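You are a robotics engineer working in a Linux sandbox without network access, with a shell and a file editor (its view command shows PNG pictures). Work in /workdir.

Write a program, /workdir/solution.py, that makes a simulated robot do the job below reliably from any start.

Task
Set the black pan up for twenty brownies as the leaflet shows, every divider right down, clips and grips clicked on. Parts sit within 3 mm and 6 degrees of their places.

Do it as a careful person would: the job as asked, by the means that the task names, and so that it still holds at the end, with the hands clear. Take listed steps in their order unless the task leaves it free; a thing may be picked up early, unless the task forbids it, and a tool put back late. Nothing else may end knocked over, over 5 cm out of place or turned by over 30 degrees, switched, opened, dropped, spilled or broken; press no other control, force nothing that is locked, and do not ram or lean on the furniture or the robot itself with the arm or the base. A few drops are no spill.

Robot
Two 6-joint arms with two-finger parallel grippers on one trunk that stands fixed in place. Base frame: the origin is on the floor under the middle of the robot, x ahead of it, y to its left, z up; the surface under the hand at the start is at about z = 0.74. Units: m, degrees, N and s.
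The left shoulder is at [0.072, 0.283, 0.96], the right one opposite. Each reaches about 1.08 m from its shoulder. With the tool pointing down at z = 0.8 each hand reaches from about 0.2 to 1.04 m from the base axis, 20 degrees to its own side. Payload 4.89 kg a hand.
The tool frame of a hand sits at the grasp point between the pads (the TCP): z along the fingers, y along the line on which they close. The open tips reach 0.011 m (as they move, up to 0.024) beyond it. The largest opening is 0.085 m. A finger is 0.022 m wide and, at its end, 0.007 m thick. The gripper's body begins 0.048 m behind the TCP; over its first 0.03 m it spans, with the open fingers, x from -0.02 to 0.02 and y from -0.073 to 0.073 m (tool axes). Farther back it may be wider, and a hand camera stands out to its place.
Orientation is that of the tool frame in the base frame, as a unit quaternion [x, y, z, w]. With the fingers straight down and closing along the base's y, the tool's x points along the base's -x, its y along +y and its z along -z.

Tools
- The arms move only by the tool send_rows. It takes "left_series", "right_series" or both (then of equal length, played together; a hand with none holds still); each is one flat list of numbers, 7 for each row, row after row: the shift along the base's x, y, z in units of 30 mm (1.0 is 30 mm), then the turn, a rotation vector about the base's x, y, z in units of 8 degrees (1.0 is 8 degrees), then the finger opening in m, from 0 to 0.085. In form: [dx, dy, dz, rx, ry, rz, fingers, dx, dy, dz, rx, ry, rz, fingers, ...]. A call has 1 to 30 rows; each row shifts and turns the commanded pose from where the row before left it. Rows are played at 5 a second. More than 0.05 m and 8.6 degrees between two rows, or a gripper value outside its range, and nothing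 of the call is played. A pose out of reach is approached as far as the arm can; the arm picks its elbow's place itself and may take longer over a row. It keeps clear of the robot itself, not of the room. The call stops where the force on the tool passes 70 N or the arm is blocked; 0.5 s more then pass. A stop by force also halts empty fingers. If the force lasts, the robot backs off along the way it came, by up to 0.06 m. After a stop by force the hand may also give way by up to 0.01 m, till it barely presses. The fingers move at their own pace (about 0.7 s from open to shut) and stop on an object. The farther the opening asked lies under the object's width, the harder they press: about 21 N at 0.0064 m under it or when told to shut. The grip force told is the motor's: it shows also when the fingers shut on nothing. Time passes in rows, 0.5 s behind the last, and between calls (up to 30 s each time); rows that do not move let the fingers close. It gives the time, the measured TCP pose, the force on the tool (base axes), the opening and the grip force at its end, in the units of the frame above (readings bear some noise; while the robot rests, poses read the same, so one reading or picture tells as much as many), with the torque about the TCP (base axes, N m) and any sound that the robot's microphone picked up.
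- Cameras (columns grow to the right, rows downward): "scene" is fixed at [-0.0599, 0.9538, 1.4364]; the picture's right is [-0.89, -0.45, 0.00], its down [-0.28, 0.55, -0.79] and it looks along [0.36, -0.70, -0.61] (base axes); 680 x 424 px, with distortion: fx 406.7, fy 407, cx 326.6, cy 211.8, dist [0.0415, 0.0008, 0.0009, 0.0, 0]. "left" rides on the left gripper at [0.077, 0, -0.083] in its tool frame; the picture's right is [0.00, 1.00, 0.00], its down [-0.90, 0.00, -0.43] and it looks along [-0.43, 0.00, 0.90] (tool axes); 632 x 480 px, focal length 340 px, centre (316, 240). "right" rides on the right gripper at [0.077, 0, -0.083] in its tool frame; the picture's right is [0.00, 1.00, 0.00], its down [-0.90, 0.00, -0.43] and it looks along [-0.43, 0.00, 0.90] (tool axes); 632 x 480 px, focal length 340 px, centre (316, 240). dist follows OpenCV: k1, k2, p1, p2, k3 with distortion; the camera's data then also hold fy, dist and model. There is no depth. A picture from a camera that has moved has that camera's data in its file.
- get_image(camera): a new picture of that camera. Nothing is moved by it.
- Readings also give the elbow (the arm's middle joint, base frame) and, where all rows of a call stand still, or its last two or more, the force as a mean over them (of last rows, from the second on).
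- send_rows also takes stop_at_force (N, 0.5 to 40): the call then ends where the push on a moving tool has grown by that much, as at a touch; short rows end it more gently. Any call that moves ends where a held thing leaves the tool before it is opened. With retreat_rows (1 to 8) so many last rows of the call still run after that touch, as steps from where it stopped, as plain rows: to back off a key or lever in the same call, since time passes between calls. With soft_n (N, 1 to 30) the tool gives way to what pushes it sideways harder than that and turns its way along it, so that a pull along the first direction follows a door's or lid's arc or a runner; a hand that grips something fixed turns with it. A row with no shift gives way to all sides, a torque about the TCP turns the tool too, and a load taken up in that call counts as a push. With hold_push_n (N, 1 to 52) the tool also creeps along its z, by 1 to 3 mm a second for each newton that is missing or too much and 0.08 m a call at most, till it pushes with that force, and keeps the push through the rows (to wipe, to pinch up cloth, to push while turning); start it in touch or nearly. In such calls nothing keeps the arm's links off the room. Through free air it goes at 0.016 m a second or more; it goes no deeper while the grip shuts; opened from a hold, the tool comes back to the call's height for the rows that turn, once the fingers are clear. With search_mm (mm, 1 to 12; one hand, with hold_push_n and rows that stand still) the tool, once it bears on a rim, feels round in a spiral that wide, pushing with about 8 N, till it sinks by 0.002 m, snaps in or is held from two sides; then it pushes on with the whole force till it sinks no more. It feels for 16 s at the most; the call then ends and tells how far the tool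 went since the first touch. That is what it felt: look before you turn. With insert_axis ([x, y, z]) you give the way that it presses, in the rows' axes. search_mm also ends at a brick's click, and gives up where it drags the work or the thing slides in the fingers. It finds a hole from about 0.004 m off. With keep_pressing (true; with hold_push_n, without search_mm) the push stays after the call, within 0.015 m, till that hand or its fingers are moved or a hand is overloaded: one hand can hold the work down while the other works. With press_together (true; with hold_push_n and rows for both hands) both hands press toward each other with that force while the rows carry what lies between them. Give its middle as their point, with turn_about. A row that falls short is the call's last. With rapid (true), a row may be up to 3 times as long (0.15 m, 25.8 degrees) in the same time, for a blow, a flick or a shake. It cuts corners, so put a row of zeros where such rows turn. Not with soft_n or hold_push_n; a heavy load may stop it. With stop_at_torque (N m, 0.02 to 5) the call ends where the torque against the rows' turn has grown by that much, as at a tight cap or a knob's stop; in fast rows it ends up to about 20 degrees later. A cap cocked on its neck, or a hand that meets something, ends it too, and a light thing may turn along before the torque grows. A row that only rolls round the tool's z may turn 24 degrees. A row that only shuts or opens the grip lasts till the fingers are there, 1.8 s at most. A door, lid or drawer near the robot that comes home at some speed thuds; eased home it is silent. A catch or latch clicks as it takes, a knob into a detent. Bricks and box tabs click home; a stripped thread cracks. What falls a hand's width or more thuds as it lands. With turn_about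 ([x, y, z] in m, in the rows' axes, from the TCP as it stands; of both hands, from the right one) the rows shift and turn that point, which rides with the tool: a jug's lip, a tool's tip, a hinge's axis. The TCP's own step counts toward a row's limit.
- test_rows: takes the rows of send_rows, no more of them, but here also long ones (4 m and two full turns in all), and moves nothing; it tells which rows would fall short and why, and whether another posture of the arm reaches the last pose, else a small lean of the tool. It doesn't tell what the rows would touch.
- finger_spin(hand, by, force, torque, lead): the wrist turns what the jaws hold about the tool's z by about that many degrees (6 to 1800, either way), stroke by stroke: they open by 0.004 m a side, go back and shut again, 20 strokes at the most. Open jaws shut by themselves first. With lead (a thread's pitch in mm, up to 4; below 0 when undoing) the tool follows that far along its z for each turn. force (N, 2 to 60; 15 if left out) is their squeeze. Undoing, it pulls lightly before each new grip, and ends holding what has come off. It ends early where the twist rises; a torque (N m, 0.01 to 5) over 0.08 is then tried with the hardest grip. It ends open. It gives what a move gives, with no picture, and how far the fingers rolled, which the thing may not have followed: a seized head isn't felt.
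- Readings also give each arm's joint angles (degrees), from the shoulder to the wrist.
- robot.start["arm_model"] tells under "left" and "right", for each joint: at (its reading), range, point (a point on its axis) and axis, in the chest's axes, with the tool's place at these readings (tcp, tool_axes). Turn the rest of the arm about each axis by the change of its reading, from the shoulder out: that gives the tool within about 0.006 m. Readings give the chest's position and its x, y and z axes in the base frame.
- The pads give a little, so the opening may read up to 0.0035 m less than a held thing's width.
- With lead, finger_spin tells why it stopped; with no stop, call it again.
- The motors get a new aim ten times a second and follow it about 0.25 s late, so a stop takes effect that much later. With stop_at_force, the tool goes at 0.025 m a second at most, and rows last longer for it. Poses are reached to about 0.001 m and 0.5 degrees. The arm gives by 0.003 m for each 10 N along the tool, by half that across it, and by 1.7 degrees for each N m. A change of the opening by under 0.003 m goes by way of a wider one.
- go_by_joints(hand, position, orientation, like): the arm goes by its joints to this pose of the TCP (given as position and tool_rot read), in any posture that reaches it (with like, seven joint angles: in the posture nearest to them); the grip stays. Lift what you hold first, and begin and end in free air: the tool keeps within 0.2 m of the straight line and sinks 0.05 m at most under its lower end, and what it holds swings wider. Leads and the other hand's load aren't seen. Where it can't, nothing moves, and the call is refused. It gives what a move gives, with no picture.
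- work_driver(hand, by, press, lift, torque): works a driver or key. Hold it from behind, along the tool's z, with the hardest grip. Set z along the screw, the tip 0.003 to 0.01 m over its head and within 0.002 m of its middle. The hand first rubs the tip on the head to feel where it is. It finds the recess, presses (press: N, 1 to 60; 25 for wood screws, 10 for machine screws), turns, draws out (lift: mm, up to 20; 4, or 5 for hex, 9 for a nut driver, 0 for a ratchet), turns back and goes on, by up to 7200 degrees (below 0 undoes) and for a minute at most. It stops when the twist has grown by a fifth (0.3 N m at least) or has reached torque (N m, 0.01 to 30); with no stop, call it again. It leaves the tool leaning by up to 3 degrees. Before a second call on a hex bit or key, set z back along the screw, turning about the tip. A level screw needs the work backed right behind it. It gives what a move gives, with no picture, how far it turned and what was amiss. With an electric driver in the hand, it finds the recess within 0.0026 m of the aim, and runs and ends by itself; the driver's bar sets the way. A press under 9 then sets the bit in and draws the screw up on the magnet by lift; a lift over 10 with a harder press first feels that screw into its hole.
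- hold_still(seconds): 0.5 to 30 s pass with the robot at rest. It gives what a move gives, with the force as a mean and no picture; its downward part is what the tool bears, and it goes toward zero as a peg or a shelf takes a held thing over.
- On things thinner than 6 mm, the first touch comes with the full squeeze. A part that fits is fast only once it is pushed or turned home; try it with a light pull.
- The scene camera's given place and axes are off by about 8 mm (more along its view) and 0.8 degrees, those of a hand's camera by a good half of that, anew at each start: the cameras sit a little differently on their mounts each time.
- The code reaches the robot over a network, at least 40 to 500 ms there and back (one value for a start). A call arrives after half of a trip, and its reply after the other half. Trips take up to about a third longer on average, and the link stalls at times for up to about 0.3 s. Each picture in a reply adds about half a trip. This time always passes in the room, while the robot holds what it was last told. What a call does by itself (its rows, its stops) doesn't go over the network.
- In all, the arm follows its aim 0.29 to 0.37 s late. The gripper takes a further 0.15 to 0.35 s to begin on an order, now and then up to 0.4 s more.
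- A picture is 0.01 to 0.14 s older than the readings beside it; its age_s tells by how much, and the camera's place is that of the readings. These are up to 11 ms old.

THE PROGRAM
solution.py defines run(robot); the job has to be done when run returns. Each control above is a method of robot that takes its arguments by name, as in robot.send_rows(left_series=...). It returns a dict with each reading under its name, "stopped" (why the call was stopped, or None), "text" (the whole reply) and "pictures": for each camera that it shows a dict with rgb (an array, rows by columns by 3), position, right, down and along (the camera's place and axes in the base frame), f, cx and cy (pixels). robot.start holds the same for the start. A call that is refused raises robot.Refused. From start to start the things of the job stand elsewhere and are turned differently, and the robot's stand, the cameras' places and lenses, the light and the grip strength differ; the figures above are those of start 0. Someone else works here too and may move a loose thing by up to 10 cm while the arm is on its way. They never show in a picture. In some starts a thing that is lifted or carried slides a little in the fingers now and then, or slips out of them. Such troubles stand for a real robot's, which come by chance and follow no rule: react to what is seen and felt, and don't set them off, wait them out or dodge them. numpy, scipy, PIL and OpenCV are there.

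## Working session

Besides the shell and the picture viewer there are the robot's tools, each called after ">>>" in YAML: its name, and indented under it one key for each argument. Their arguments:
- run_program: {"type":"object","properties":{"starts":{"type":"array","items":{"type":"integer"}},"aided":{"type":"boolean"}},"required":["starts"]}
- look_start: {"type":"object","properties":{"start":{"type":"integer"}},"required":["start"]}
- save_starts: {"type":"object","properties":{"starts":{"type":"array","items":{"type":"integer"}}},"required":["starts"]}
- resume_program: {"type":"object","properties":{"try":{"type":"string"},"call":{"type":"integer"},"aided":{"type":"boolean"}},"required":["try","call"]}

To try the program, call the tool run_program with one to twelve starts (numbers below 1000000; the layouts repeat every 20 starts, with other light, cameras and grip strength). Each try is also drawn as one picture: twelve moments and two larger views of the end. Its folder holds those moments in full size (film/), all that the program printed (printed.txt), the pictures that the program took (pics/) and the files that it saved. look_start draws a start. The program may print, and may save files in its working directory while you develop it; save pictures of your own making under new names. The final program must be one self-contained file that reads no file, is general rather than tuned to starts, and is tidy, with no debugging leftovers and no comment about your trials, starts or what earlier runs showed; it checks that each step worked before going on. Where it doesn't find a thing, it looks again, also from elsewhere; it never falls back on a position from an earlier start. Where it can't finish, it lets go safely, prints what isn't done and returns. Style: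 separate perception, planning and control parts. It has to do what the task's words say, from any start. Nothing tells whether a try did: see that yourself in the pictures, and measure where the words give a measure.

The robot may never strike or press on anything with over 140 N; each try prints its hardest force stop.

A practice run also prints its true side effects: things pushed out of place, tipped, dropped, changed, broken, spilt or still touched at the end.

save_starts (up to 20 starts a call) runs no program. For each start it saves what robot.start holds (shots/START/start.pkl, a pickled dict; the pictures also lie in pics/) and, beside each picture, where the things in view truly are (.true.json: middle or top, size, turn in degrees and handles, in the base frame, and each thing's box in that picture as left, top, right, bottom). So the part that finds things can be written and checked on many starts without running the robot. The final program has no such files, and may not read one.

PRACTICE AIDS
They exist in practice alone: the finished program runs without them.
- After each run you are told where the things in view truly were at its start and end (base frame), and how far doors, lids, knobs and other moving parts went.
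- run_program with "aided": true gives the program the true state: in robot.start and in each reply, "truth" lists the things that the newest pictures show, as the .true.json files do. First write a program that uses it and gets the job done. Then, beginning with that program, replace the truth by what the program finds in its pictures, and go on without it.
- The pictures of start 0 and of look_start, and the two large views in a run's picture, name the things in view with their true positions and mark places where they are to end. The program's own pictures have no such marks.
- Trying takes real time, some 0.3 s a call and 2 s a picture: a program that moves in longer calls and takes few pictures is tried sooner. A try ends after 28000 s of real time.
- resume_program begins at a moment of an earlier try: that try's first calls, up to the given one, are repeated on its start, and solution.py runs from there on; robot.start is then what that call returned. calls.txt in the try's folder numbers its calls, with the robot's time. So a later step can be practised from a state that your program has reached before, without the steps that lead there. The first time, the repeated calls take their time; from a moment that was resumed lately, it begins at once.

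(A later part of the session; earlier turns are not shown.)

```bash
cd /workdir; wc -l src/*.py; cat src/a_geometry.py src/c_planning.py
```

```text
  313 src/a_geometry.py
  466 src/b_perception.py
  284 src/c_planning.py
  158 src/d_control.py
  454 src/e_job.py
 1675 total
"""Sets the divided brownie pan up: insert, long and short dividers, rim clips, handle grips.

Parts of this file: geometry, perception, planning, control, and the job that ties them together.
Poses are 4 x 4 matrices in the base frame; lengths are metres and angles degrees.
"""
import functools
import itertools

import cv2
import numpy as np
from scipy.spatial.transform import Rotation

# ======================================================================================
# Geometry
# ======================================================================================

MM = 0.001
TABLE_Z = 0.74
HANDS = ('left', 'right')


def pose(x=0.0, y=0.0, z=0.0, yaw=0.0, pitch=0.0, roll=0.0):
    result = np.eye(4)
    result[:3, :3] = Rotation.from_euler('ZYX', [yaw, pitch, roll], degrees=True).as_matrix()
    result[:3, 3] = x, y, z
    return result


def twist(step):
    """The pose of a shift step[:3] and a rotation vector step[3:] (radians)."""
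    result = np.eye(4)
    result[:3, :3] = Rotation.from_rotvec(step[3:]).as_matrix()
    result[:3, 3] = step[:3]
    return result


def untwist(frame):
    return np.r_[frame[:3, 3], Rotation.from_matrix(frame[:3, :3]).as_rotvec()]


def inverse(frame):
    result = np.eye(4)
    result[:3, :3] = frame[:3, :3].T
    result[:3, 3] = -frame[:3, 3] @ frame[:3, :3]
    return result


def apply(frame, points):
    return np.asarray(points) @ frame[:3, :3].T + frame[:3, 3]


def raised(frame, height):
    return pose(z=height) @ frame


def heading(frame):
    return np.degrees(np.arctan2(frame[1, 0], frame[0, 0]))


def tilt(frame):
    return np.degrees(np.arccos(np.clip(frame[2, 2], -1, 1)))


def standing(frame):
    return tilt(frame) < 0.5 and abs(frame[2, 3] - TABLE_Z) < 0.5 * MM


def distance(a, b):
    return np.linalg.norm(a[:3, 3] - b[:3, 3])


def angle(a, b):
    return np.degrees(np.linalg.norm(untwist(inverse(a) @ b)[3:]))


def wrap(degrees, period=360.0):
    return (degrees + period / 2) % period - period / 2


HALF_TURN = pose(yaw=180)
FINGERS_DOWN = pose(pitch=180)


def box(x0, x1, y0, y1, z0, z1):
    """Low and high corner of a box that is given in millimetres."""
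    return np.sort(np.array([[x0, y0, z0], [x1, y1, z1]]) * MM, axis=0)


def corners(boxes):
    pick = np.array(list(itertools.product((0, 1), repeat=3)))
    return boxes[:, pick, np.arange(3)]


def lowest(boxes, frame):
    return apply(frame, corners(boxes))[..., 2].min()


def box_edges(boxes):
    pairs = [(a, a | bit) for a in range(8) for bit in (1, 2, 4) if not a & bit]
    return corners(boxes)[:, pairs].reshape(-1, 2, 3)


def sample(segments, spacing):
    """Points along the segments, and the unit direction at each."""
    points, directions = [], []
    for start, end in segments:
        length = np.linalg.norm(end - start)
        count = max(1, round(length / spacing))
        points.append(start + np.outer((np.arange(count) + 0.5) / count, end - start))
        directions.append(np.tile((end - start) / length, (count, 1)))
    return np.vstack(points), np.vstack(directions)


def path(*points):
    """Segments through points that are given in millimetres."""
    points = np.array(points) * MM
    return list(zip(points[:-1], points[1:]))


def first_hit(origin, rays, boxes):
    """For each ray, the multiple of it at which it first meets one of the boxes."""
    steps = (boxes[None] - origin) / np.where(np.abs(rays) < 1e-12, 1e-12, rays)[:, None, None, :]
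    enter, leave = steps.min(2).max(2), steps.max(2).min(2)
    return np.where((enter < leave) & (leave > 0), enter, np.inf).min(1)


class Shape:
    """A thing as boxes in its own frame: origin under its middle, x along it, z up.

    outline: the edges that show from any side above it; patches: points that show its colour;
    slits: points in its notches or its groove, each between two points on the metal or plastic beside it.
    """

    def __init__(self, name, colour, boxes, outline, patches, slits=(), spacing=4 * MM, upright_edges=True):
        self.name, self.colour, self.boxes = name, colour, np.array(boxes)
        edges = box_edges(self.boxes)
        lengths = np.abs(edges[:, 1] - edges[:, 0])
        keep = (lengths.max(1) > 6 * MM) & (upright_edges | (lengths[:, 2] == 0))
        self.points, self.directions = sample(edges[keep], spacing)
        self.lines = np.concatenate([edges, outline])
        self.outline = sample(outline, sum(np.linalg.norm(b - a) for a, b in outline) / 64)
        self.patches, self.slits = np.array(patches) * MM, np.array(slits) * MM
        self.corners = corners(self.boxes).reshape(-1, 3)
        self.low, self.high = self.corners.min(0), self.corners.max(0)
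        self.middle, self.size = (self.low + self.high) / 2, self.high - self.low


def pan_shape():
    boxes, outline = [box(-123.7, 123.7, -97.7, 97.7, 4.5, 7)], []
    for s in (1, -1):
        boxes += [box(-123.7, 123.7, 94.7 * s, 97.7 * s, 4.5, 56.2), box(120.7 * s, 123.7 * s, -97.7, 97.7, 4.5, 56.2),
                  box(123.7 * s, 163.6 * s, -45.1, 45.1, 45.6, 47.6), box(150.8 * s, 154 * s, -40, 40, 47.6, 55.5)]
        outline += path((124 * s, 45, 47), (164 * s, 45, 47), (164 * s, -45, 47), (124 * s, -45, 47))
        outline += path((124, 45 * s, 56), (124, 98 * s, 56), (-124, 98 * s, 56), (-124, 45 * s, 56))
    patches = [(x, y, 45) for x in (-110, -50, 50, 110) for y in (-92, 92)]
    patches += [(x, y, 47) for x in (-145, -132, 132, 145) for y in (-25, 25)]
    return Shape('pan', 'black', boxes, outline, patches, upright_edges=False)


def insert_shape():
    boxes, outline = [box(-119, 119, -93, 93, 0, 3)], []
    for s in (1, -1):
        boxes += [box(116 * s, 119 * s, -93, 93, 0, 42), box(116 * s, 119 * s, -26, 26, 42, 80)]
        outline += path((-116, 93 * s, 2), (116, 93 * s, 2)) + path((118 * s, -26, 80), (118 * s, 26, 80))
        outline += path((118, 93 * s, 2), (118, 93 * s, 42), (118, 26 * s, 42))
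        outline += path((-118, 93 * s, 2), (-118, 93 * s, 42), (-118, 26 * s, 42))
    return Shape('insert', 'steel', boxes, outline, [(x, y, 3) for x in (-80, -27, 27, 80) for y in (-65, 0, 65)])


def holder_shape():
    cuts = [-118] + [y + side for y in HOLDER_ROWS for side in (-2, 2)] + [118]
    boxes = [box(-80, 80, -118, 118, 0, 8)]
    boxes += [box(53 * s, 63 * s, a, b, 8, 22) for s in (1, -1) for a, b in zip(cuts[::2], cuts[1::2])]
    outline = path((80, 118, 6), (-80, 118, 6), (-80, -118, 6), (80, -118, 6), (80, 118, 6))
    patches = [(x, y, 12) for x in (-65, 0, 65) for y in (-110, -50, 0, 50, 110)]
    return Shape('holder', 'wood', boxes, outline, patches)


def leaflet_shape():
    """The leaning board as a flight of steps; it is known by its lower row of panels and their drawings."""
    def on_board(across, up):
        return across, -96.5 + up * np.sin(np.radians(27)), up * np.cos(np.radians(27))

    boxes = [box(-210, 210, on_board(0, up)[1], 96.5, on_board(0, up)[2], on_board(0, up + 33)[2]) for up in range(0, 297, 33)]
    lines = [[(-201, up), (201, up)] for up in (11, 146)] + [[(x, 11), (x, 146)] for x in np.linspace(-201, 201, 5)]
    lines.append([(113, 38), (185, 38), (185, 96), (113, 96), (113, 38)])
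    outline = [segment for line in lines for segment in path(*(on_board(*point) for point in line))]
    patches = [on_board(x + dx, up + dz) for x, up in ((-152, 60), (-53, 60), (48, 76), (149, 67))
               for dx, dz in ((-28, 0), (28, 0), (0, 16), (0, -16))]
    return Shape('leaflet', 'ink', boxes, outline, patches, spacing=50 * MM)


def divider_shape(name, colour, half, notches, notched, whole):
    """A plate that is whole between the heights `whole` and has its notches between those of `notched`."""
    cuts = [-half] + [x + side for x in notches for side in (-1.5, 1.5)] + [half]
    boxes = [box(-half, half, -1, 1, *whole)] + [box(a, b, -1, 1, *notched) for a, b in zip(cuts[::2], cuts[1::2])]
    outline = path((-half, 0, 0), (half, 0, 0), (half, 0, 40), (-half, 0, 40), (-half, 0, 0))
    patches = [(x * half, 0, z) for x in (-0.85, -0.4, 0.4, 0.85) for z in (10, 30)]
    slits = [[(x + side, 0, notched[0] + z) for side in (-5, 0, 5)] for x in notches for z in (5, 10, 15)]
    return Shape(name, colour, boxes, outline, patches, slits, spacing=3 * MM)


def block_shape(name, colour, half_length, half_width, height):
    """A clip or a grip; the narrower top box stands for its rounded shoulders."""
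    x, y, z = half_length, half_width, height
    boxes = [box(-x, x, -y, y, 0, z - 2), box(-x, x, 2 - y, y - 2, z - 2, z)]
    outline = path((x, y, z / 2), (-x, y, z / 2), (-x, -y, z / 2), (x, -y, z / 2), (x, y, z / 2))
    stations = np.linspace(-0.8, 0.8, 5) * x
    slits = [[(along, side, 0) for side in (2.5 - y, 0, y - 2.5)] for along in stations]
    return Shape(name, colour, boxes, outline, [(along, 0, z / 2) for along in stations], slits, spacing=2 * MM)


LONG_ROWS, SHORT_ROWS, HOLDER_ROWS = (46, 0, -46), (-69, -23, 23, 69), range(-99, 100, 33)
PAN, INSERT, HOLDER, LEAFLET = pan_shape(), insert_shape(), holder_shape(), leaflet_shape()
LONG = divider_shape('long divider', 'steel', 115, SHORT_ROWS, (20, 40), (0, 20))
SHORT = divider_shape('short divider', 'brass', 92, sorted(LONG_ROWS), (0, 20), (20, 40))
CLIP = block_shape('rim clip', 'teal', 29, 10, 16)
GRIP = block_shape('handle grip', 'red', 42, 11, 18)
DIVIDERS, BLOCKS = (LONG, SHORT), (CLIP, GRIP)


def tip_reach(opening):
    """How far the fingertips reach beyond the TCP; they swing back as they open."""
    return np.interp(opening, [0, 0.02, 0.04, 0.06, 0.085], [0.024, 0.0237, 0.0222, 0.0187, 0.011])


@functools.lru_cache(maxsize=256)
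def gripper_boxes(opening):
    """Fingers, linkage, body, camera and wrist in the tool frame."""
    gap, tip = opening / MM / 2, tip_reach(opening) / MM
    boxes = [box(-38, 38, -45, 45, -135, -65), box(-55, 55, -55, 55, -300, -135), box(55, 105, -25, 25, -125, -85)]
    for s in (1, -1):
        boxes += [box(-11, 11, gap * s, (gap + 8) * s, tip - 8, tip),
                  box(-11, 11, gap * s, (gap + 14) * s, tip - 40, tip - 8),
                  box(-14, 14, gap * s, (gap + 30) * s, tip - 58, tip - 37),
                  box(-20, 20, (gap * 0.6 + 3) * s, (gap * 0.5 + 52) * s, -78, tip - 56)]
    return np.array(boxes)


def gap(boxes, frame, other_boxes, other_frame):
    """At least how far two sets of boxes are apart; below zero they overlap by that much."""
    ours, theirs = frame[:3, :3].T, other_frame[:3, :3].T
    axes = np.vstack([ours, theirs, np.cross(ours[:, None], theirs[None]).reshape(-1, 3)])
    lengths = np.linalg.norm(axes, axis=1)
    axes = axes[lengths > 0.01] / lengths[lengths > 0.01, None]

    def spans(which, where):
        return apply(where, which.mean(1)) @ axes.T, (which[:, 1] - which[:, 0]) / 2 @ np.abs(axes @ where[:3, :3]).T

    (middles, halves), (other_middles, other_halves) = spans(boxes, frame), spans(other_boxes, other_frame)
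    return (np.abs(middles[:, None] - other_middles) - halves[:, None] - other_halves).max(2).min()


def nearest_turn(frame, like):
    """All things here look the same after half a turn; gives the pose that is nearer to `like`."""
    return min(frame, frame @ HALF_TURN, key=lambda variant: angle(variant, like))


class Thing:
    """A thing in the room. `on` is the thing that it sits in and moves with; a lost one has to be looked for."""

    def __init__(self, shape):
        self.shape, self.pose, self.on, self.lost, self.searches = shape, None, None, True, 0

    @property
    def middle(self):
        return apply(self.pose, self.shape.middle)

    @property
    def known(self):
        return not self.lost and (self.on is None or self.on.known)


class World:
    """Where the things are believed to be."""

    def __init__(self):
        shapes = [PAN, HOLDER, INSERT] + [LONG] * 3 + [SHORT] * 4 + [CLIP, GRIP] * 2 + [LEAFLET]
        self.things = [Thing(shape) for shape in shapes]
        self.pan, self.holder, self.insert, *_, self.leaflet = self.things
        self.worktop = None

    def note_worktop(self):
        """Takes the rectangle that the standing things span as a part of the table that is sure to be there."""
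        points = np.vstack([apply(frame, shape.corners) for shape, frame in self.others() if standing(frame)])
        self.worktop = points.min(0)[:2], points.max(0)[:2]

    def on_worktop(self, shape, frame):
        points = apply(frame, shape.corners)[:, :2]
        return (points > self.worktop[0]).all() and (points < self.worktop[1]).all()

    def put(self, thing, frame):
        for other in self.things:
            if other.on is thing:
                self.put(other, frame @ inverse(thing.pose) @ other.pose)
        thing.pose, thing.lost = frame, False

    def others(self, *without):
        return [(thing.shape, thing.pose) for thing in self.things if thing not in without and thing.known]

    def room(self, boxes, frame, *without):
        """At least how far the boxes are from the things, up to 5 cm."""
        points = apply(frame, corners(boxes).reshape(-1, 3))
        low, high, result = points.min(0), points.max(0), 0.05
        for shape, where in self.others(*without):
            theirs = apply(where, shape.corners)
            if max((theirs.min(0) - high).max(), (low - theirs.max(0)).max()) < result:
                result = min(result, gap(boxes, frame, shape.boxes, where))
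        return result

    def clearance(self, boxes, frame, *without):
        """Like `room`, but the table counts too."""
        return min(self.room(boxes, frame, *without), lowest(boxes, frame) - TABLE_Z)


# ======================================================================================
# Planning
# ======================================================================================

SIDE = {'left': 1, 'right': -1}
SHOULDER_AXIS = {hand: np.array([0.06, 0.42 * SIDE[hand], 0.96]) for hand in HANDS}
WRIST_IN_TOOL, WRIST_LINK, WRIST_OFFSET = (0, 0, -0.242), 0.1, 0.134
MOST_TURN, MOST_STRETCH, LOWEST_WRIST = 160, 0.78, TABLE_Z + 0.14
APPROACH = 0.04
RELEASE = 0.01
HANDS_APART = 6 * MM
MEETING_PLACE = (0.44, 0.0, 1.0)


class Seat:
    """Where a part belongs in its base.

    `lip` is how far above that it first meets its guides, `drop` how far above it the fingers may let go.
    """

    def __init__(self, shape, base, x, y, z, yaw, lip, drop=0):
        self.shape, self.base, self.lip, self.drop = shape, base, lip * MM, drop * MM
        self.frame = pose(x * MM, y * MM, z * MM, yaw)
        self.part = None

    @property
    def pose(self):
        return self.base.pose @ self.frame

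    def holds(self, part):
        return distance(part.pose, self.pose) < 1.5 * MM and angle(nearest_turn(part.pose, self.pose), self.pose) < 1.5


def leaflet_steps(world):
    """The seats in the order in which the leaflet fills them."""
    return ([Seat(INSERT, world.pan, 0, 0, 7, 0, 49.2)]
            + [Seat(LONG, world.insert, 0, y, 3, 0, 39 if y else 77, drop=5) for y in LONG_ROWS]
            + [Seat(SHORT, world.insert, x, 0, 3, 90, 40, drop=24) for x in SHORT_ROWS]
            + [Seat(CLIP, world.pan, 0, side * 96.2, 51, 0, 6) for side in (1, -1)]
            + [Seat(GRIP, world.pan, side * 152.4, 0, 48, 90, 8) for side in (1, -1)])


def holder_slots():
    return [pose(0, y * MM, 8 * MM) for y in HOLDER_ROWS]


def attitude(hand, frame):
    """The tool's lean from straight down (about x and y), the arm's bearing, and the wrist's turn from it."""
    axis = np.cross([0, 0, -1], frame[:3, 2])
    lean = axis / max(np.linalg.norm(axis), 1e-9) * np.arccos(np.clip(-frame[2, 2], -1, 1))
    yaw = heading(twist(np.r_[0, 0, 0, -lean]) @ frame @ FINGERS_DOWN)
    x, y, _ = apply(frame, WRIST_IN_TOOL) - SHOULDER_AXIS[hand]
    bearing = np.degrees(np.arctan2(y, x) + SIDE[hand] * np.arcsin(min(1, WRIST_OFFSET / np.hypot(x, y))))
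    return np.r_[np.degrees(lean[:2]), bearing, wrap(yaw - bearing)]


def between(hand, start, goal, stride, swing=7.5):
    """Tool poses from start to goal in even steps, turning the way round that the wrist allows."""
    first, last = (attitude(hand, frame) @ [[1, 0, 0], [0, 1, 0], [0, 0, 1], [0, 0, 1]] for frame in (start, goal))
    count = int(np.ceil(max(distance(start, goal) / stride, np.linalg.norm(last - first) / swing, 1)))
    frames = []
    for share in np.linspace(0, 1, count + 1):
        lean_x, lean_y, yaw = first + (last - first) * share
        frames.append(twist(np.radians([0, 0, 0, lean_x, lean_y, 0])) @ pose(yaw=yaw) @ FINGERS_DOWN)
        frames[-1][:3, 3] = start[:3, 3] + (goal[:3, 3] - start[:3, 3]) * share
    return frames


def forearm_end(hand, frame):
    """How far ahead of the shoulder and above it the forearm ends."""
    ahead, aside, up = pose(yaw=attitude(hand, frame)[2])[:3, :3].T
    link = np.cross(aside, frame[:3, 2])
    end = apply(frame, WRIST_IN_TOOL) + WRIST_LINK * link / np.linalg.norm(link) - SHOULDER_AXIS[hand]
    return end @ ahead, end @ up


def strain(hand, frame):
    """How awkward a tool pose is for a hand: about 0 is easy, infinity is too twisted, too far or too low."""
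    lean_x, lean_y, _, turn = attitude(hand, frame)
    ahead, above = forearm_end(hand, frame)
    height = min(apply(frame, WRIST_IN_TOOL)[2], SHOULDER_AXIS[hand][2] + above)
    if abs(turn) > MOST_TURN or np.hypot(ahead, above) > MOST_STRETCH or height < LOWEST_WRIST:
        return np.inf
    return (turn / MOST_TURN) ** 2 + (np.hypot(lean_x, lean_y) / 30) ** 2 + 3 * (0.2 - SIDE[hand] * frame[1, 3])


def drawn_in(hand, frame):
    """The pose, brought as much nearer to the shoulder as keeps the elbow bent."""
    ahead, above = forearm_end(hand, frame)
    excess = max(0, ahead - np.sqrt(max(0, MOST_STRETCH ** 2 - above ** 2)))
    return pose(*apply(pose(yaw=attitude(hand, frame)[2]), [-excess, 0, 0])) @ frame


def parking(hand):
    return pose(0.42, 0.6 * SIDE[hand], 1.05) @ FINGERS_DOWN


def viewpoint(target, yaw, slant, reach):
    """The tool pose whose camera looks at the target along the heading `yaw`, `slant` off the vertical."""
    frame = pose(yaw=yaw, pitch=CAMERA_TILT - slant) @ FINGERS_DOWN
    eye = frame @ CAMERA_IN_TOOL
    frame[:3, 3] = target - eye[:3, 2] * reach - eye[:3, 3]
    return frame


def route(world, hand, start, goal, opening, load=None):
    """Waypoints to the goal: straight if that is free, else up, across at the lowest free height, and down."""
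    fingers, carried = gripper_boxes(opening), [load.part] if load else []

    def room(frame):
        result = world.clearance(fingers, frame, *carried)
        return min(result, world.clearance(load.part.shape.boxes, frame @ load.pose, *carried)) if load else result

    def free(first, last, margin):
        return all(room(frame) > margin for frame in between(hand, first, last, 0.02, 10))

    if free(start, goal, 0.025):
        return [goal]
    for level in np.arange(min(start[2, 3], goal[2, 3]), 1.15, 0.01):
        up, over = (drawn_in(hand, raised(frame, max(0, level - frame[2, 3]))) for frame in (start, goal))
        if free(up, over, 0.015 if load else 0.025):
            break
    return [frame for frame, end in ((up, start), (over, goal)) if distance(frame, end) > MM] + [goal]


class Grasp:
    """A tool pose in a part's frame. `roll` is how far round the part's length it comes from the top.

    With a `fit_for_work` grasp the part can be set down upright. `grope` is how far the fingertips
    feel on for what a flat part lies on.
    """

    def __init__(self, frame, width, opening, roll, cost, grope):
        self.frame, self.width, self.opening, self.roll, self.cost, self.grope = frame, width, opening, roll, cost, grope
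        self.fit_for_work = roll == 0 and lowest(gripper_boxes(width), frame) > MM

    def holds(self, opening):
        return max(0.45 * self.width, self.width - 4 * MM) < opening < self.width + 2 * MM

    def squared(self, in_hand):
        """The pose of the part in the hand once the pads have centred it and turned it flat."""
        return twist(untwist(in_hand @ self.frame) * [1, 0, 1, 0, 1, 0]) @ inverse(self.frame)


class Load:
    """A part in a hand, with its pose in the tool frame; that is `sure` if it was taken from a known rest."""

    def __init__(self, part, grasp, in_hand):
        self.part, self.grasp, self.pose, self.sure = part, grasp, in_hand, False

    def tool_at(self, part_pose):
        return part_pose @ inverse(self.pose)


@functools.lru_cache(maxsize=None)
def grasps(shape):
    """All the ways to take hold of a shape. Only the fingertips' corners get a hold on a flat plate's edges."""
    if shape is INSERT:
        sites = [(pose(side * 117.5 * MM, 0, shape.size[2], yaw=90), 3 * MM, 38 * MM, 0, 0) for side in (1, -1)]
    else:
        sites = []
        for roll, share in itertools.product((0, 90, 180, 270), (0, 0.2, -0.2, 0.3, -0.3, 0.4, -0.4)):
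            width, height = shape.size[[2, 1] if roll % 180 else [1, 2]]
            top = pose(*shape.middle) @ pose(roll=roll) @ pose(share * shape.size[0], 0, height / 2)
            sites.append((top, width, height, roll, 12 * abs(share)))
    deepest = {INSERT: 25 * MM, SHORT: 17.5 * MM}.get(shape, 20 * MM)
    leans = (0, 15, -15, 30, -30) + ((60, -60) if shape in BLOCKS else ())
    result = []
    for (top, width, height, roll, cost), lean, flip, (spare, tight) in itertools.product(
            sites, leans, (0, 180), ((18 * MM, 0), (7 * MM, 2))):
        flat = height < 5 * MM
        depth = min(deepest, height - (0 if flat else 3 * MM) - 11 * MM * abs(np.sin(np.radians(lean))))
        if not flat or abs(lean) == 30:
            frame = top @ pose(z=-depth, yaw=flip, pitch=lean) @ FINGERS_DOWN @ pose(z=-tip_reach(width))
            result.append(Grasp(frame, width, width + spare, roll, cost + tight + abs(lean) / 60, 3.5 * MM * flat))
    return result


def fingers_fit(world, part, tool, grasp, opening):
    """Whether the hand has room at the tool pose and on its way there."""
    return all(world.clearance(gripper_boxes(width), tool @ pose(z=-back - grasp.grope), part) > -0.5 * MM
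               for width, back in ((grasp.width, 0), (opening, 0), (opening, APPROACH / 2), (opening, APPROACH)))


def cheapest_first(choices):
    """Sorts (cost, ...) tuples, leaving out the impossible ones."""
    return sorted((choice for choice in choices if np.isfinite(choice[0])), key=lambda choice: choice[0])


def fitting_grasps(world, part, frame):
    """The grasps from above for which there is room if the part lies at this pose."""
    return (grasp for grasp in grasps(part.shape)
            if (frame @ grasp.frame)[2, 2] < -0.45 and fingers_fit(world, part, frame @ grasp.frame, grasp, grasp.opening))


def pick_choices(world, part):
    """(cost, hand, grasp) for each way in which the part can be taken where it lies."""
    return cheapest_first((grasp.cost + strain(hand, part.pose @ grasp.frame), hand, grasp)
                          for grasp in fitting_grasps(world, part, part.pose) for hand in HANDS)


def drag_choices(world, part):
    """(hand, tool pose, shift) with which the shut fingertips can draw a part to where it can be taken."""
    shape, fingers = part.shape, gripper_boxes(0)

    def free(boxes, frame, shift, margin):
        return all(world.room(boxes, pose(*shift * share) @ frame, part) > margin for share in np.linspace(0, 1, 5))

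    touches = []
    for share, yaw, pitch, roll in itertools.product((0, 0.2, -0.2, 0.4, -0.4), range(0, 360, 30), (0, 25, 50), (0, 25, 50)):
        section = np.array([[shape.low, shape.high]]) * [0, 1, 1] + [share * shape.size[0], 0, 0]
        points = apply(part.pose, corners(section)[0])
        tool = pose(*points.mean(0), yaw, pitch, roll) @ FINGERS_DOWN @ pose(z=-tip_reach(0))
        tool = raised(tool, points[:, 2].max() - lowest(fingers, tool))
        if pitch * roll == 0 and free(fingers, tool, -APPROACH * tool[:3, 2], 3 * MM):
            touches += [(4 * abs(share) + strain(hand, tool), hand, tool) for hand in HANDS]
    touching = min(0, world.room(shape.boxes, part.pose, part)) - MM
    for length, direction in itertools.product((0.035, 0.06, 0.1), range(0, 360, 30)):
        shift = apply(pose(yaw=direction), [length, 0, 0])
        if (free(shape.boxes, part.pose, shift, touching) and world.on_worktop(shape, pose(*shift) @ part.pose)
                and all(any(fitting_grasps(world, part, pose(*shift * share) @ part.pose)) for share in (0.6, 1))):
            yield from ((hand, tool, shift) for _, hand, tool in cheapest_first(touches)[:12] if free(fingers, tool, shift, 3 * MM))


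def seat_choices(world, hand, load, tool, seat):
    """(cost, turn) for each way round in which a part, so held, can go into its seat."""
    choices, opening = [], load.grasp.width + RELEASE
    for turn in (np.eye(4), HALF_TURN):
        there = load.tool_at(seat.pose @ turn)
        if fingers_fit(world, load.part, raised(there, seat.drop), load.grasp, opening):
            choices.append((strain(hand, there) + angle(tool, there) / 180, turn))
    return cheapest_first(choices)


def rest_choices(world, hand, load, tool):
    """(cost, pose) for the free places on the table where a held part can be put down."""
    shape, choices = load.part.shape, []
    for x, y, yaw in itertools.product(np.arange(0.28, 0.7, 0.035), np.arange(-0.36, 0.72, 0.035), range(0, 360, 45)):
        frame = pose(x, y, 0, yaw, roll=-load.grasp.roll)
        frame = raised(frame, TABLE_Z - lowest(shape.boxes, frame))
        choices.append((strain(hand, load.tool_at(frame)) + 8 * distance(tool, load.tool_at(frame)), frame))
    return ((cost, frame) for cost, frame in cheapest_first(choices)
            if world.on_worktop(shape, frame) and world.room(shape.boxes, frame, load.part) > 0.02
            and world.room(gripper_boxes(load.grasp.opening), load.tool_at(frame), load.part) > 0.01)


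@functools.lru_cache(maxsize=None)
def second_grasps(shape, grasp):
    """The best few grasps, fit for work, that leave room for a hand that already holds the part."""
    def apart(second):
        return all(gap(gripper_boxes(grasp.opening), grasp.frame @ pose(z=-ours),
                       gripper_boxes(second.opening), second.frame @ pose(z=-theirs)) > HANDS_APART
                   for ours, theirs in ((0, 0), (APPROACH, 0), (0, APPROACH)))

    roomy = [second for second in grasps(shape) if second.fit_for_work and second.opening > second.width + RELEASE]
    return list(itertools.islice(filter(apart, sorted(roomy, key=lambda second: second.cost)), 8))


def handover_choices(hand, other_hand, shape, grasp):
    """(cost, pose of the part, grasp) with which the other hand can take a part over, both hands from above."""
    choices = []
    for second in second_grasps(shape, grasp):
        leftward = (apply(grasp.frame, [0, 0, -0.2]) - apply(second.frame, [0, 0, -0.2])) * SIDE[hand]
        forward = np.cross(leftward, -grasp.frame[:3, 2] - second.frame[:3, 2])
        if np.linalg.norm(forward) > 0.05:
            axes = np.array([forward, leftward, np.cross(forward, leftward)])
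            held = pose(*-shape.middle)
            held[:3] = axes / np.linalg.norm(axes, axis=1, keepdims=True) @ held[:3]
            for yaw in (0, 35, -35):
                frame = pose(*MEETING_PLACE, yaw) @ held
                effort = strain(hand, frame @ grasp.frame) + strain(other_hand, frame @ second.frame)
                choices.append((2 * second.cost + effort + abs(yaw) / 50, frame, second))
    return cheapest_first(choices)


def tipped(home, shape, end, offset, pitch, roll):
    """A pose off `home` in which one lower corner, at the end +1 or -1, is the lowest point.

    offset: that corner's shift toward its end, toward its side, and up.
    """
    corner = pose(end * shape.high[0], shape.high[1])
    return home @ pose(end * offset[0], *offset[1:]) @ corner @ pose(pitch=end * pitch, roll=-roll) @ inverse(corner)
```

```bash
cd /workdir; cat src/d_control.py
```

```text
# ======================================================================================
# Control
# ======================================================================================

WIDE_OPEN = 0.085


class Setback(Exception):
    """A step didn't work; the job looks again and retries."""


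class Arm:
    """One arm with its gripper and camera. `readings` is shared with the other arm."""

    def __init__(self, robot, hand, readings, world):
        self.robot, self.hand, self.readings, self.world = robot, hand, readings, world
        self.camera, self.other, self.load = Camera(), None, None
        self.asked = min(WIDE_OPEN, self.opening)
        self.sounds, self.dropped = '', False

    @property
    def pose(self):
        frame = pose(*self.readings[self.hand + '_position'])
        frame[:3, :3] = Rotation.from_quat(self.readings[self.hand + '_tool_rot']).as_matrix()
        return frame

    @property
    def opening(self):
        return self.readings[self.hand + '_opening']

    def _rows(self, frames):
        return [[*(after[:3, 3] - before[:3, 3]) / 0.03, *np.degrees(untwist(after @ inverse(before))[3:]) / 8, self.asked]
                for before, after in zip(frames, frames[1:])]

    def _series(self, rows):
        return {self.hand + '_series': [float(value) for row in rows for value in row]}

    def _send(self, rows, **options):
        """Plays the rows and tells whether they were stopped."""
        stopped = None
        while rows and not stopped:
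            reply = self.robot.send_rows(**self._series(rows[:30]), **options)
            self.readings.update(reply)
            self.sounds += str(reply.get('heard') or '')
            stopped, rows = reply['stopped'], rows[30:]
        self.dropped = 'left the tool' in (stopped or '')
        self._track_load()
        return bool(stopped)

    def _track_load(self):
        if self.load:
            part = self.load.part
            self.world.put(part, self.pose @ self.load.pose)
            if self.dropped or not self.load.grasp.holds(min(self.opening, self.load.grasp.width)):
                self.load, part.lost = None, True
                raise Setback(f'the {part.shape.name} slipped out of the fingers')

    def check_load(self):
        """Makes sure that the part is still in the fingers."""
        self._send(self._rows([self.pose] * 2))

    def reaches(self, *goals):
        """Whether the tool can pass through these poses, one after the other."""
        stops = [self.pose, *goals]
        rows = [row for start, goal in zip(stops, stops[1:]) for row in self._rows(between(self.hand, start, goal, 0.4, 70))]
        try:
            return 'fall short' not in self.robot.test_rows(**self._series(rows))['text']
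        except self.robot.Refused:
            return False

    def move(self, goal, stride=0.03, still=0):
        """Goes straight to the goal through free air."""
        if self._send(self._rows(between(self.hand, self.pose, goal, stride) + [goal] * still)) and self.dropped:
            self._send(self._rows(between(self.hand, self.pose, goal, stride) + [goal] * still))
        if distance(self.pose, goal) > 0.012 or angle(self.pose, goal) > 4:
            raise Setback(f'the {self.hand} hand fell short of its goal')

    def way_to(self, goal):
        """Waypoints that lead round whatever is in the way; None if the arm cannot follow them."""
        way = route(self.world, self.hand, self.pose, goal, max(self.asked, self.opening), self.load)
        return way if self.reaches(*way) else None

    def follow(self, way, still=0):
        for frame in way:
            self.move(frame, 0.025 if self.load else 0.035, still if frame is way[-1] else 0)

    def travel(self, goal, still=0):
        way = self.way_to(goal)
        if way is None:
            raise Setback(f'the {self.hand} hand has no way to its goal')
        self.follow(way, still)

    def settle(self, goal):
        """Closes in on a near goal till the readings agree with it."""
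        for _ in range(3):
            if distance(self.pose, goal) < 0.8 * MM and angle(self.pose, goal) < 0.3:
                return
            self._send(self._rows(between(self.hand, self.pose, goal, 5 * MM, 1.5) + [goal]), soft_n=30)

    def feel(self, goal, force, stride=4 * MM, give=30):
        """Goes slowly toward the goal, giving way sideways above `give`. Tells whether a touch stopped it."""
        return self._send(self._rows(between(self.hand, self.pose, goal, stride, 1.5)), stop_at_force=force, soft_n=give)

    def wipe(self, shift, push):
        """Shifts the fingertips while they press on what they touch."""
        frames = [self.pose] * 4 + between(self.hand, self.pose, pose(*shift) @ self.pose, 4 * MM)
        self._send(self._rows(frames), hold_push_n=push, soft_n=15)

    def grip(self, opening):
        self.asked = float(opening)
        self._send(self._rows([self.pose] * 2))

    def grasp(self, part, grasp):
        """Goes to a part and shuts the fingers on it. Gives it as a load; None if they didn't get it."""
        tool = part.pose @ grasp.frame
        self.asked = grasp.opening
        self.travel(tool @ pose(z=-APPROACH))
        self.settle(tool @ pose(z=-APPROACH + 5 * MM))
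        if grasp.grope:
            self.feel(tool @ pose(z=-2 * grasp.grope), 5)
            self.feel(tool @ pose(z=grasp.grope), 3, stride=MM)
        else:
            self.feel(tool, 5)
        if distance(self.pose, tool) > 3 * MM + grasp.grope:
            return None
        tool = self.pose
        self.grip(grasp.width - 7 * MM if grasp.grope else 0)
        if not grasp.holds(self.opening):
            return None
        load = Load(part, grasp, grasp.squared(inverse(tool) @ part.pose))
        self.world.put(part, self.pose @ load.pose)
        return load

    def withdraw(self, opening, length=APPROACH):
        """Opens the fingers and draws them back."""
        self.grip(opening)
        self.move(self.pose @ pose(z=-length), 0.015)

    def let_go(self):
        load, self.load = self.load, None
        self.withdraw(load.grasp.width + RELEASE)

    def park(self):
        if distance(self.pose, parking(self.hand)) > 0.02:
            self.travel(parking(self.hand))

    def alone(self):
        """This arm, with the other one out of its way."""
        self.other.park()
        return self

    def look(self):
        reply = self.robot.get_image(camera=self.hand)
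        self.readings.update(reply)
        return View(self.camera, reply['pictures'][self.hand], self.pose[:3, 3], self.opening,
                    (self.other.pose, gripper_boxes(self.other.opening)))
```

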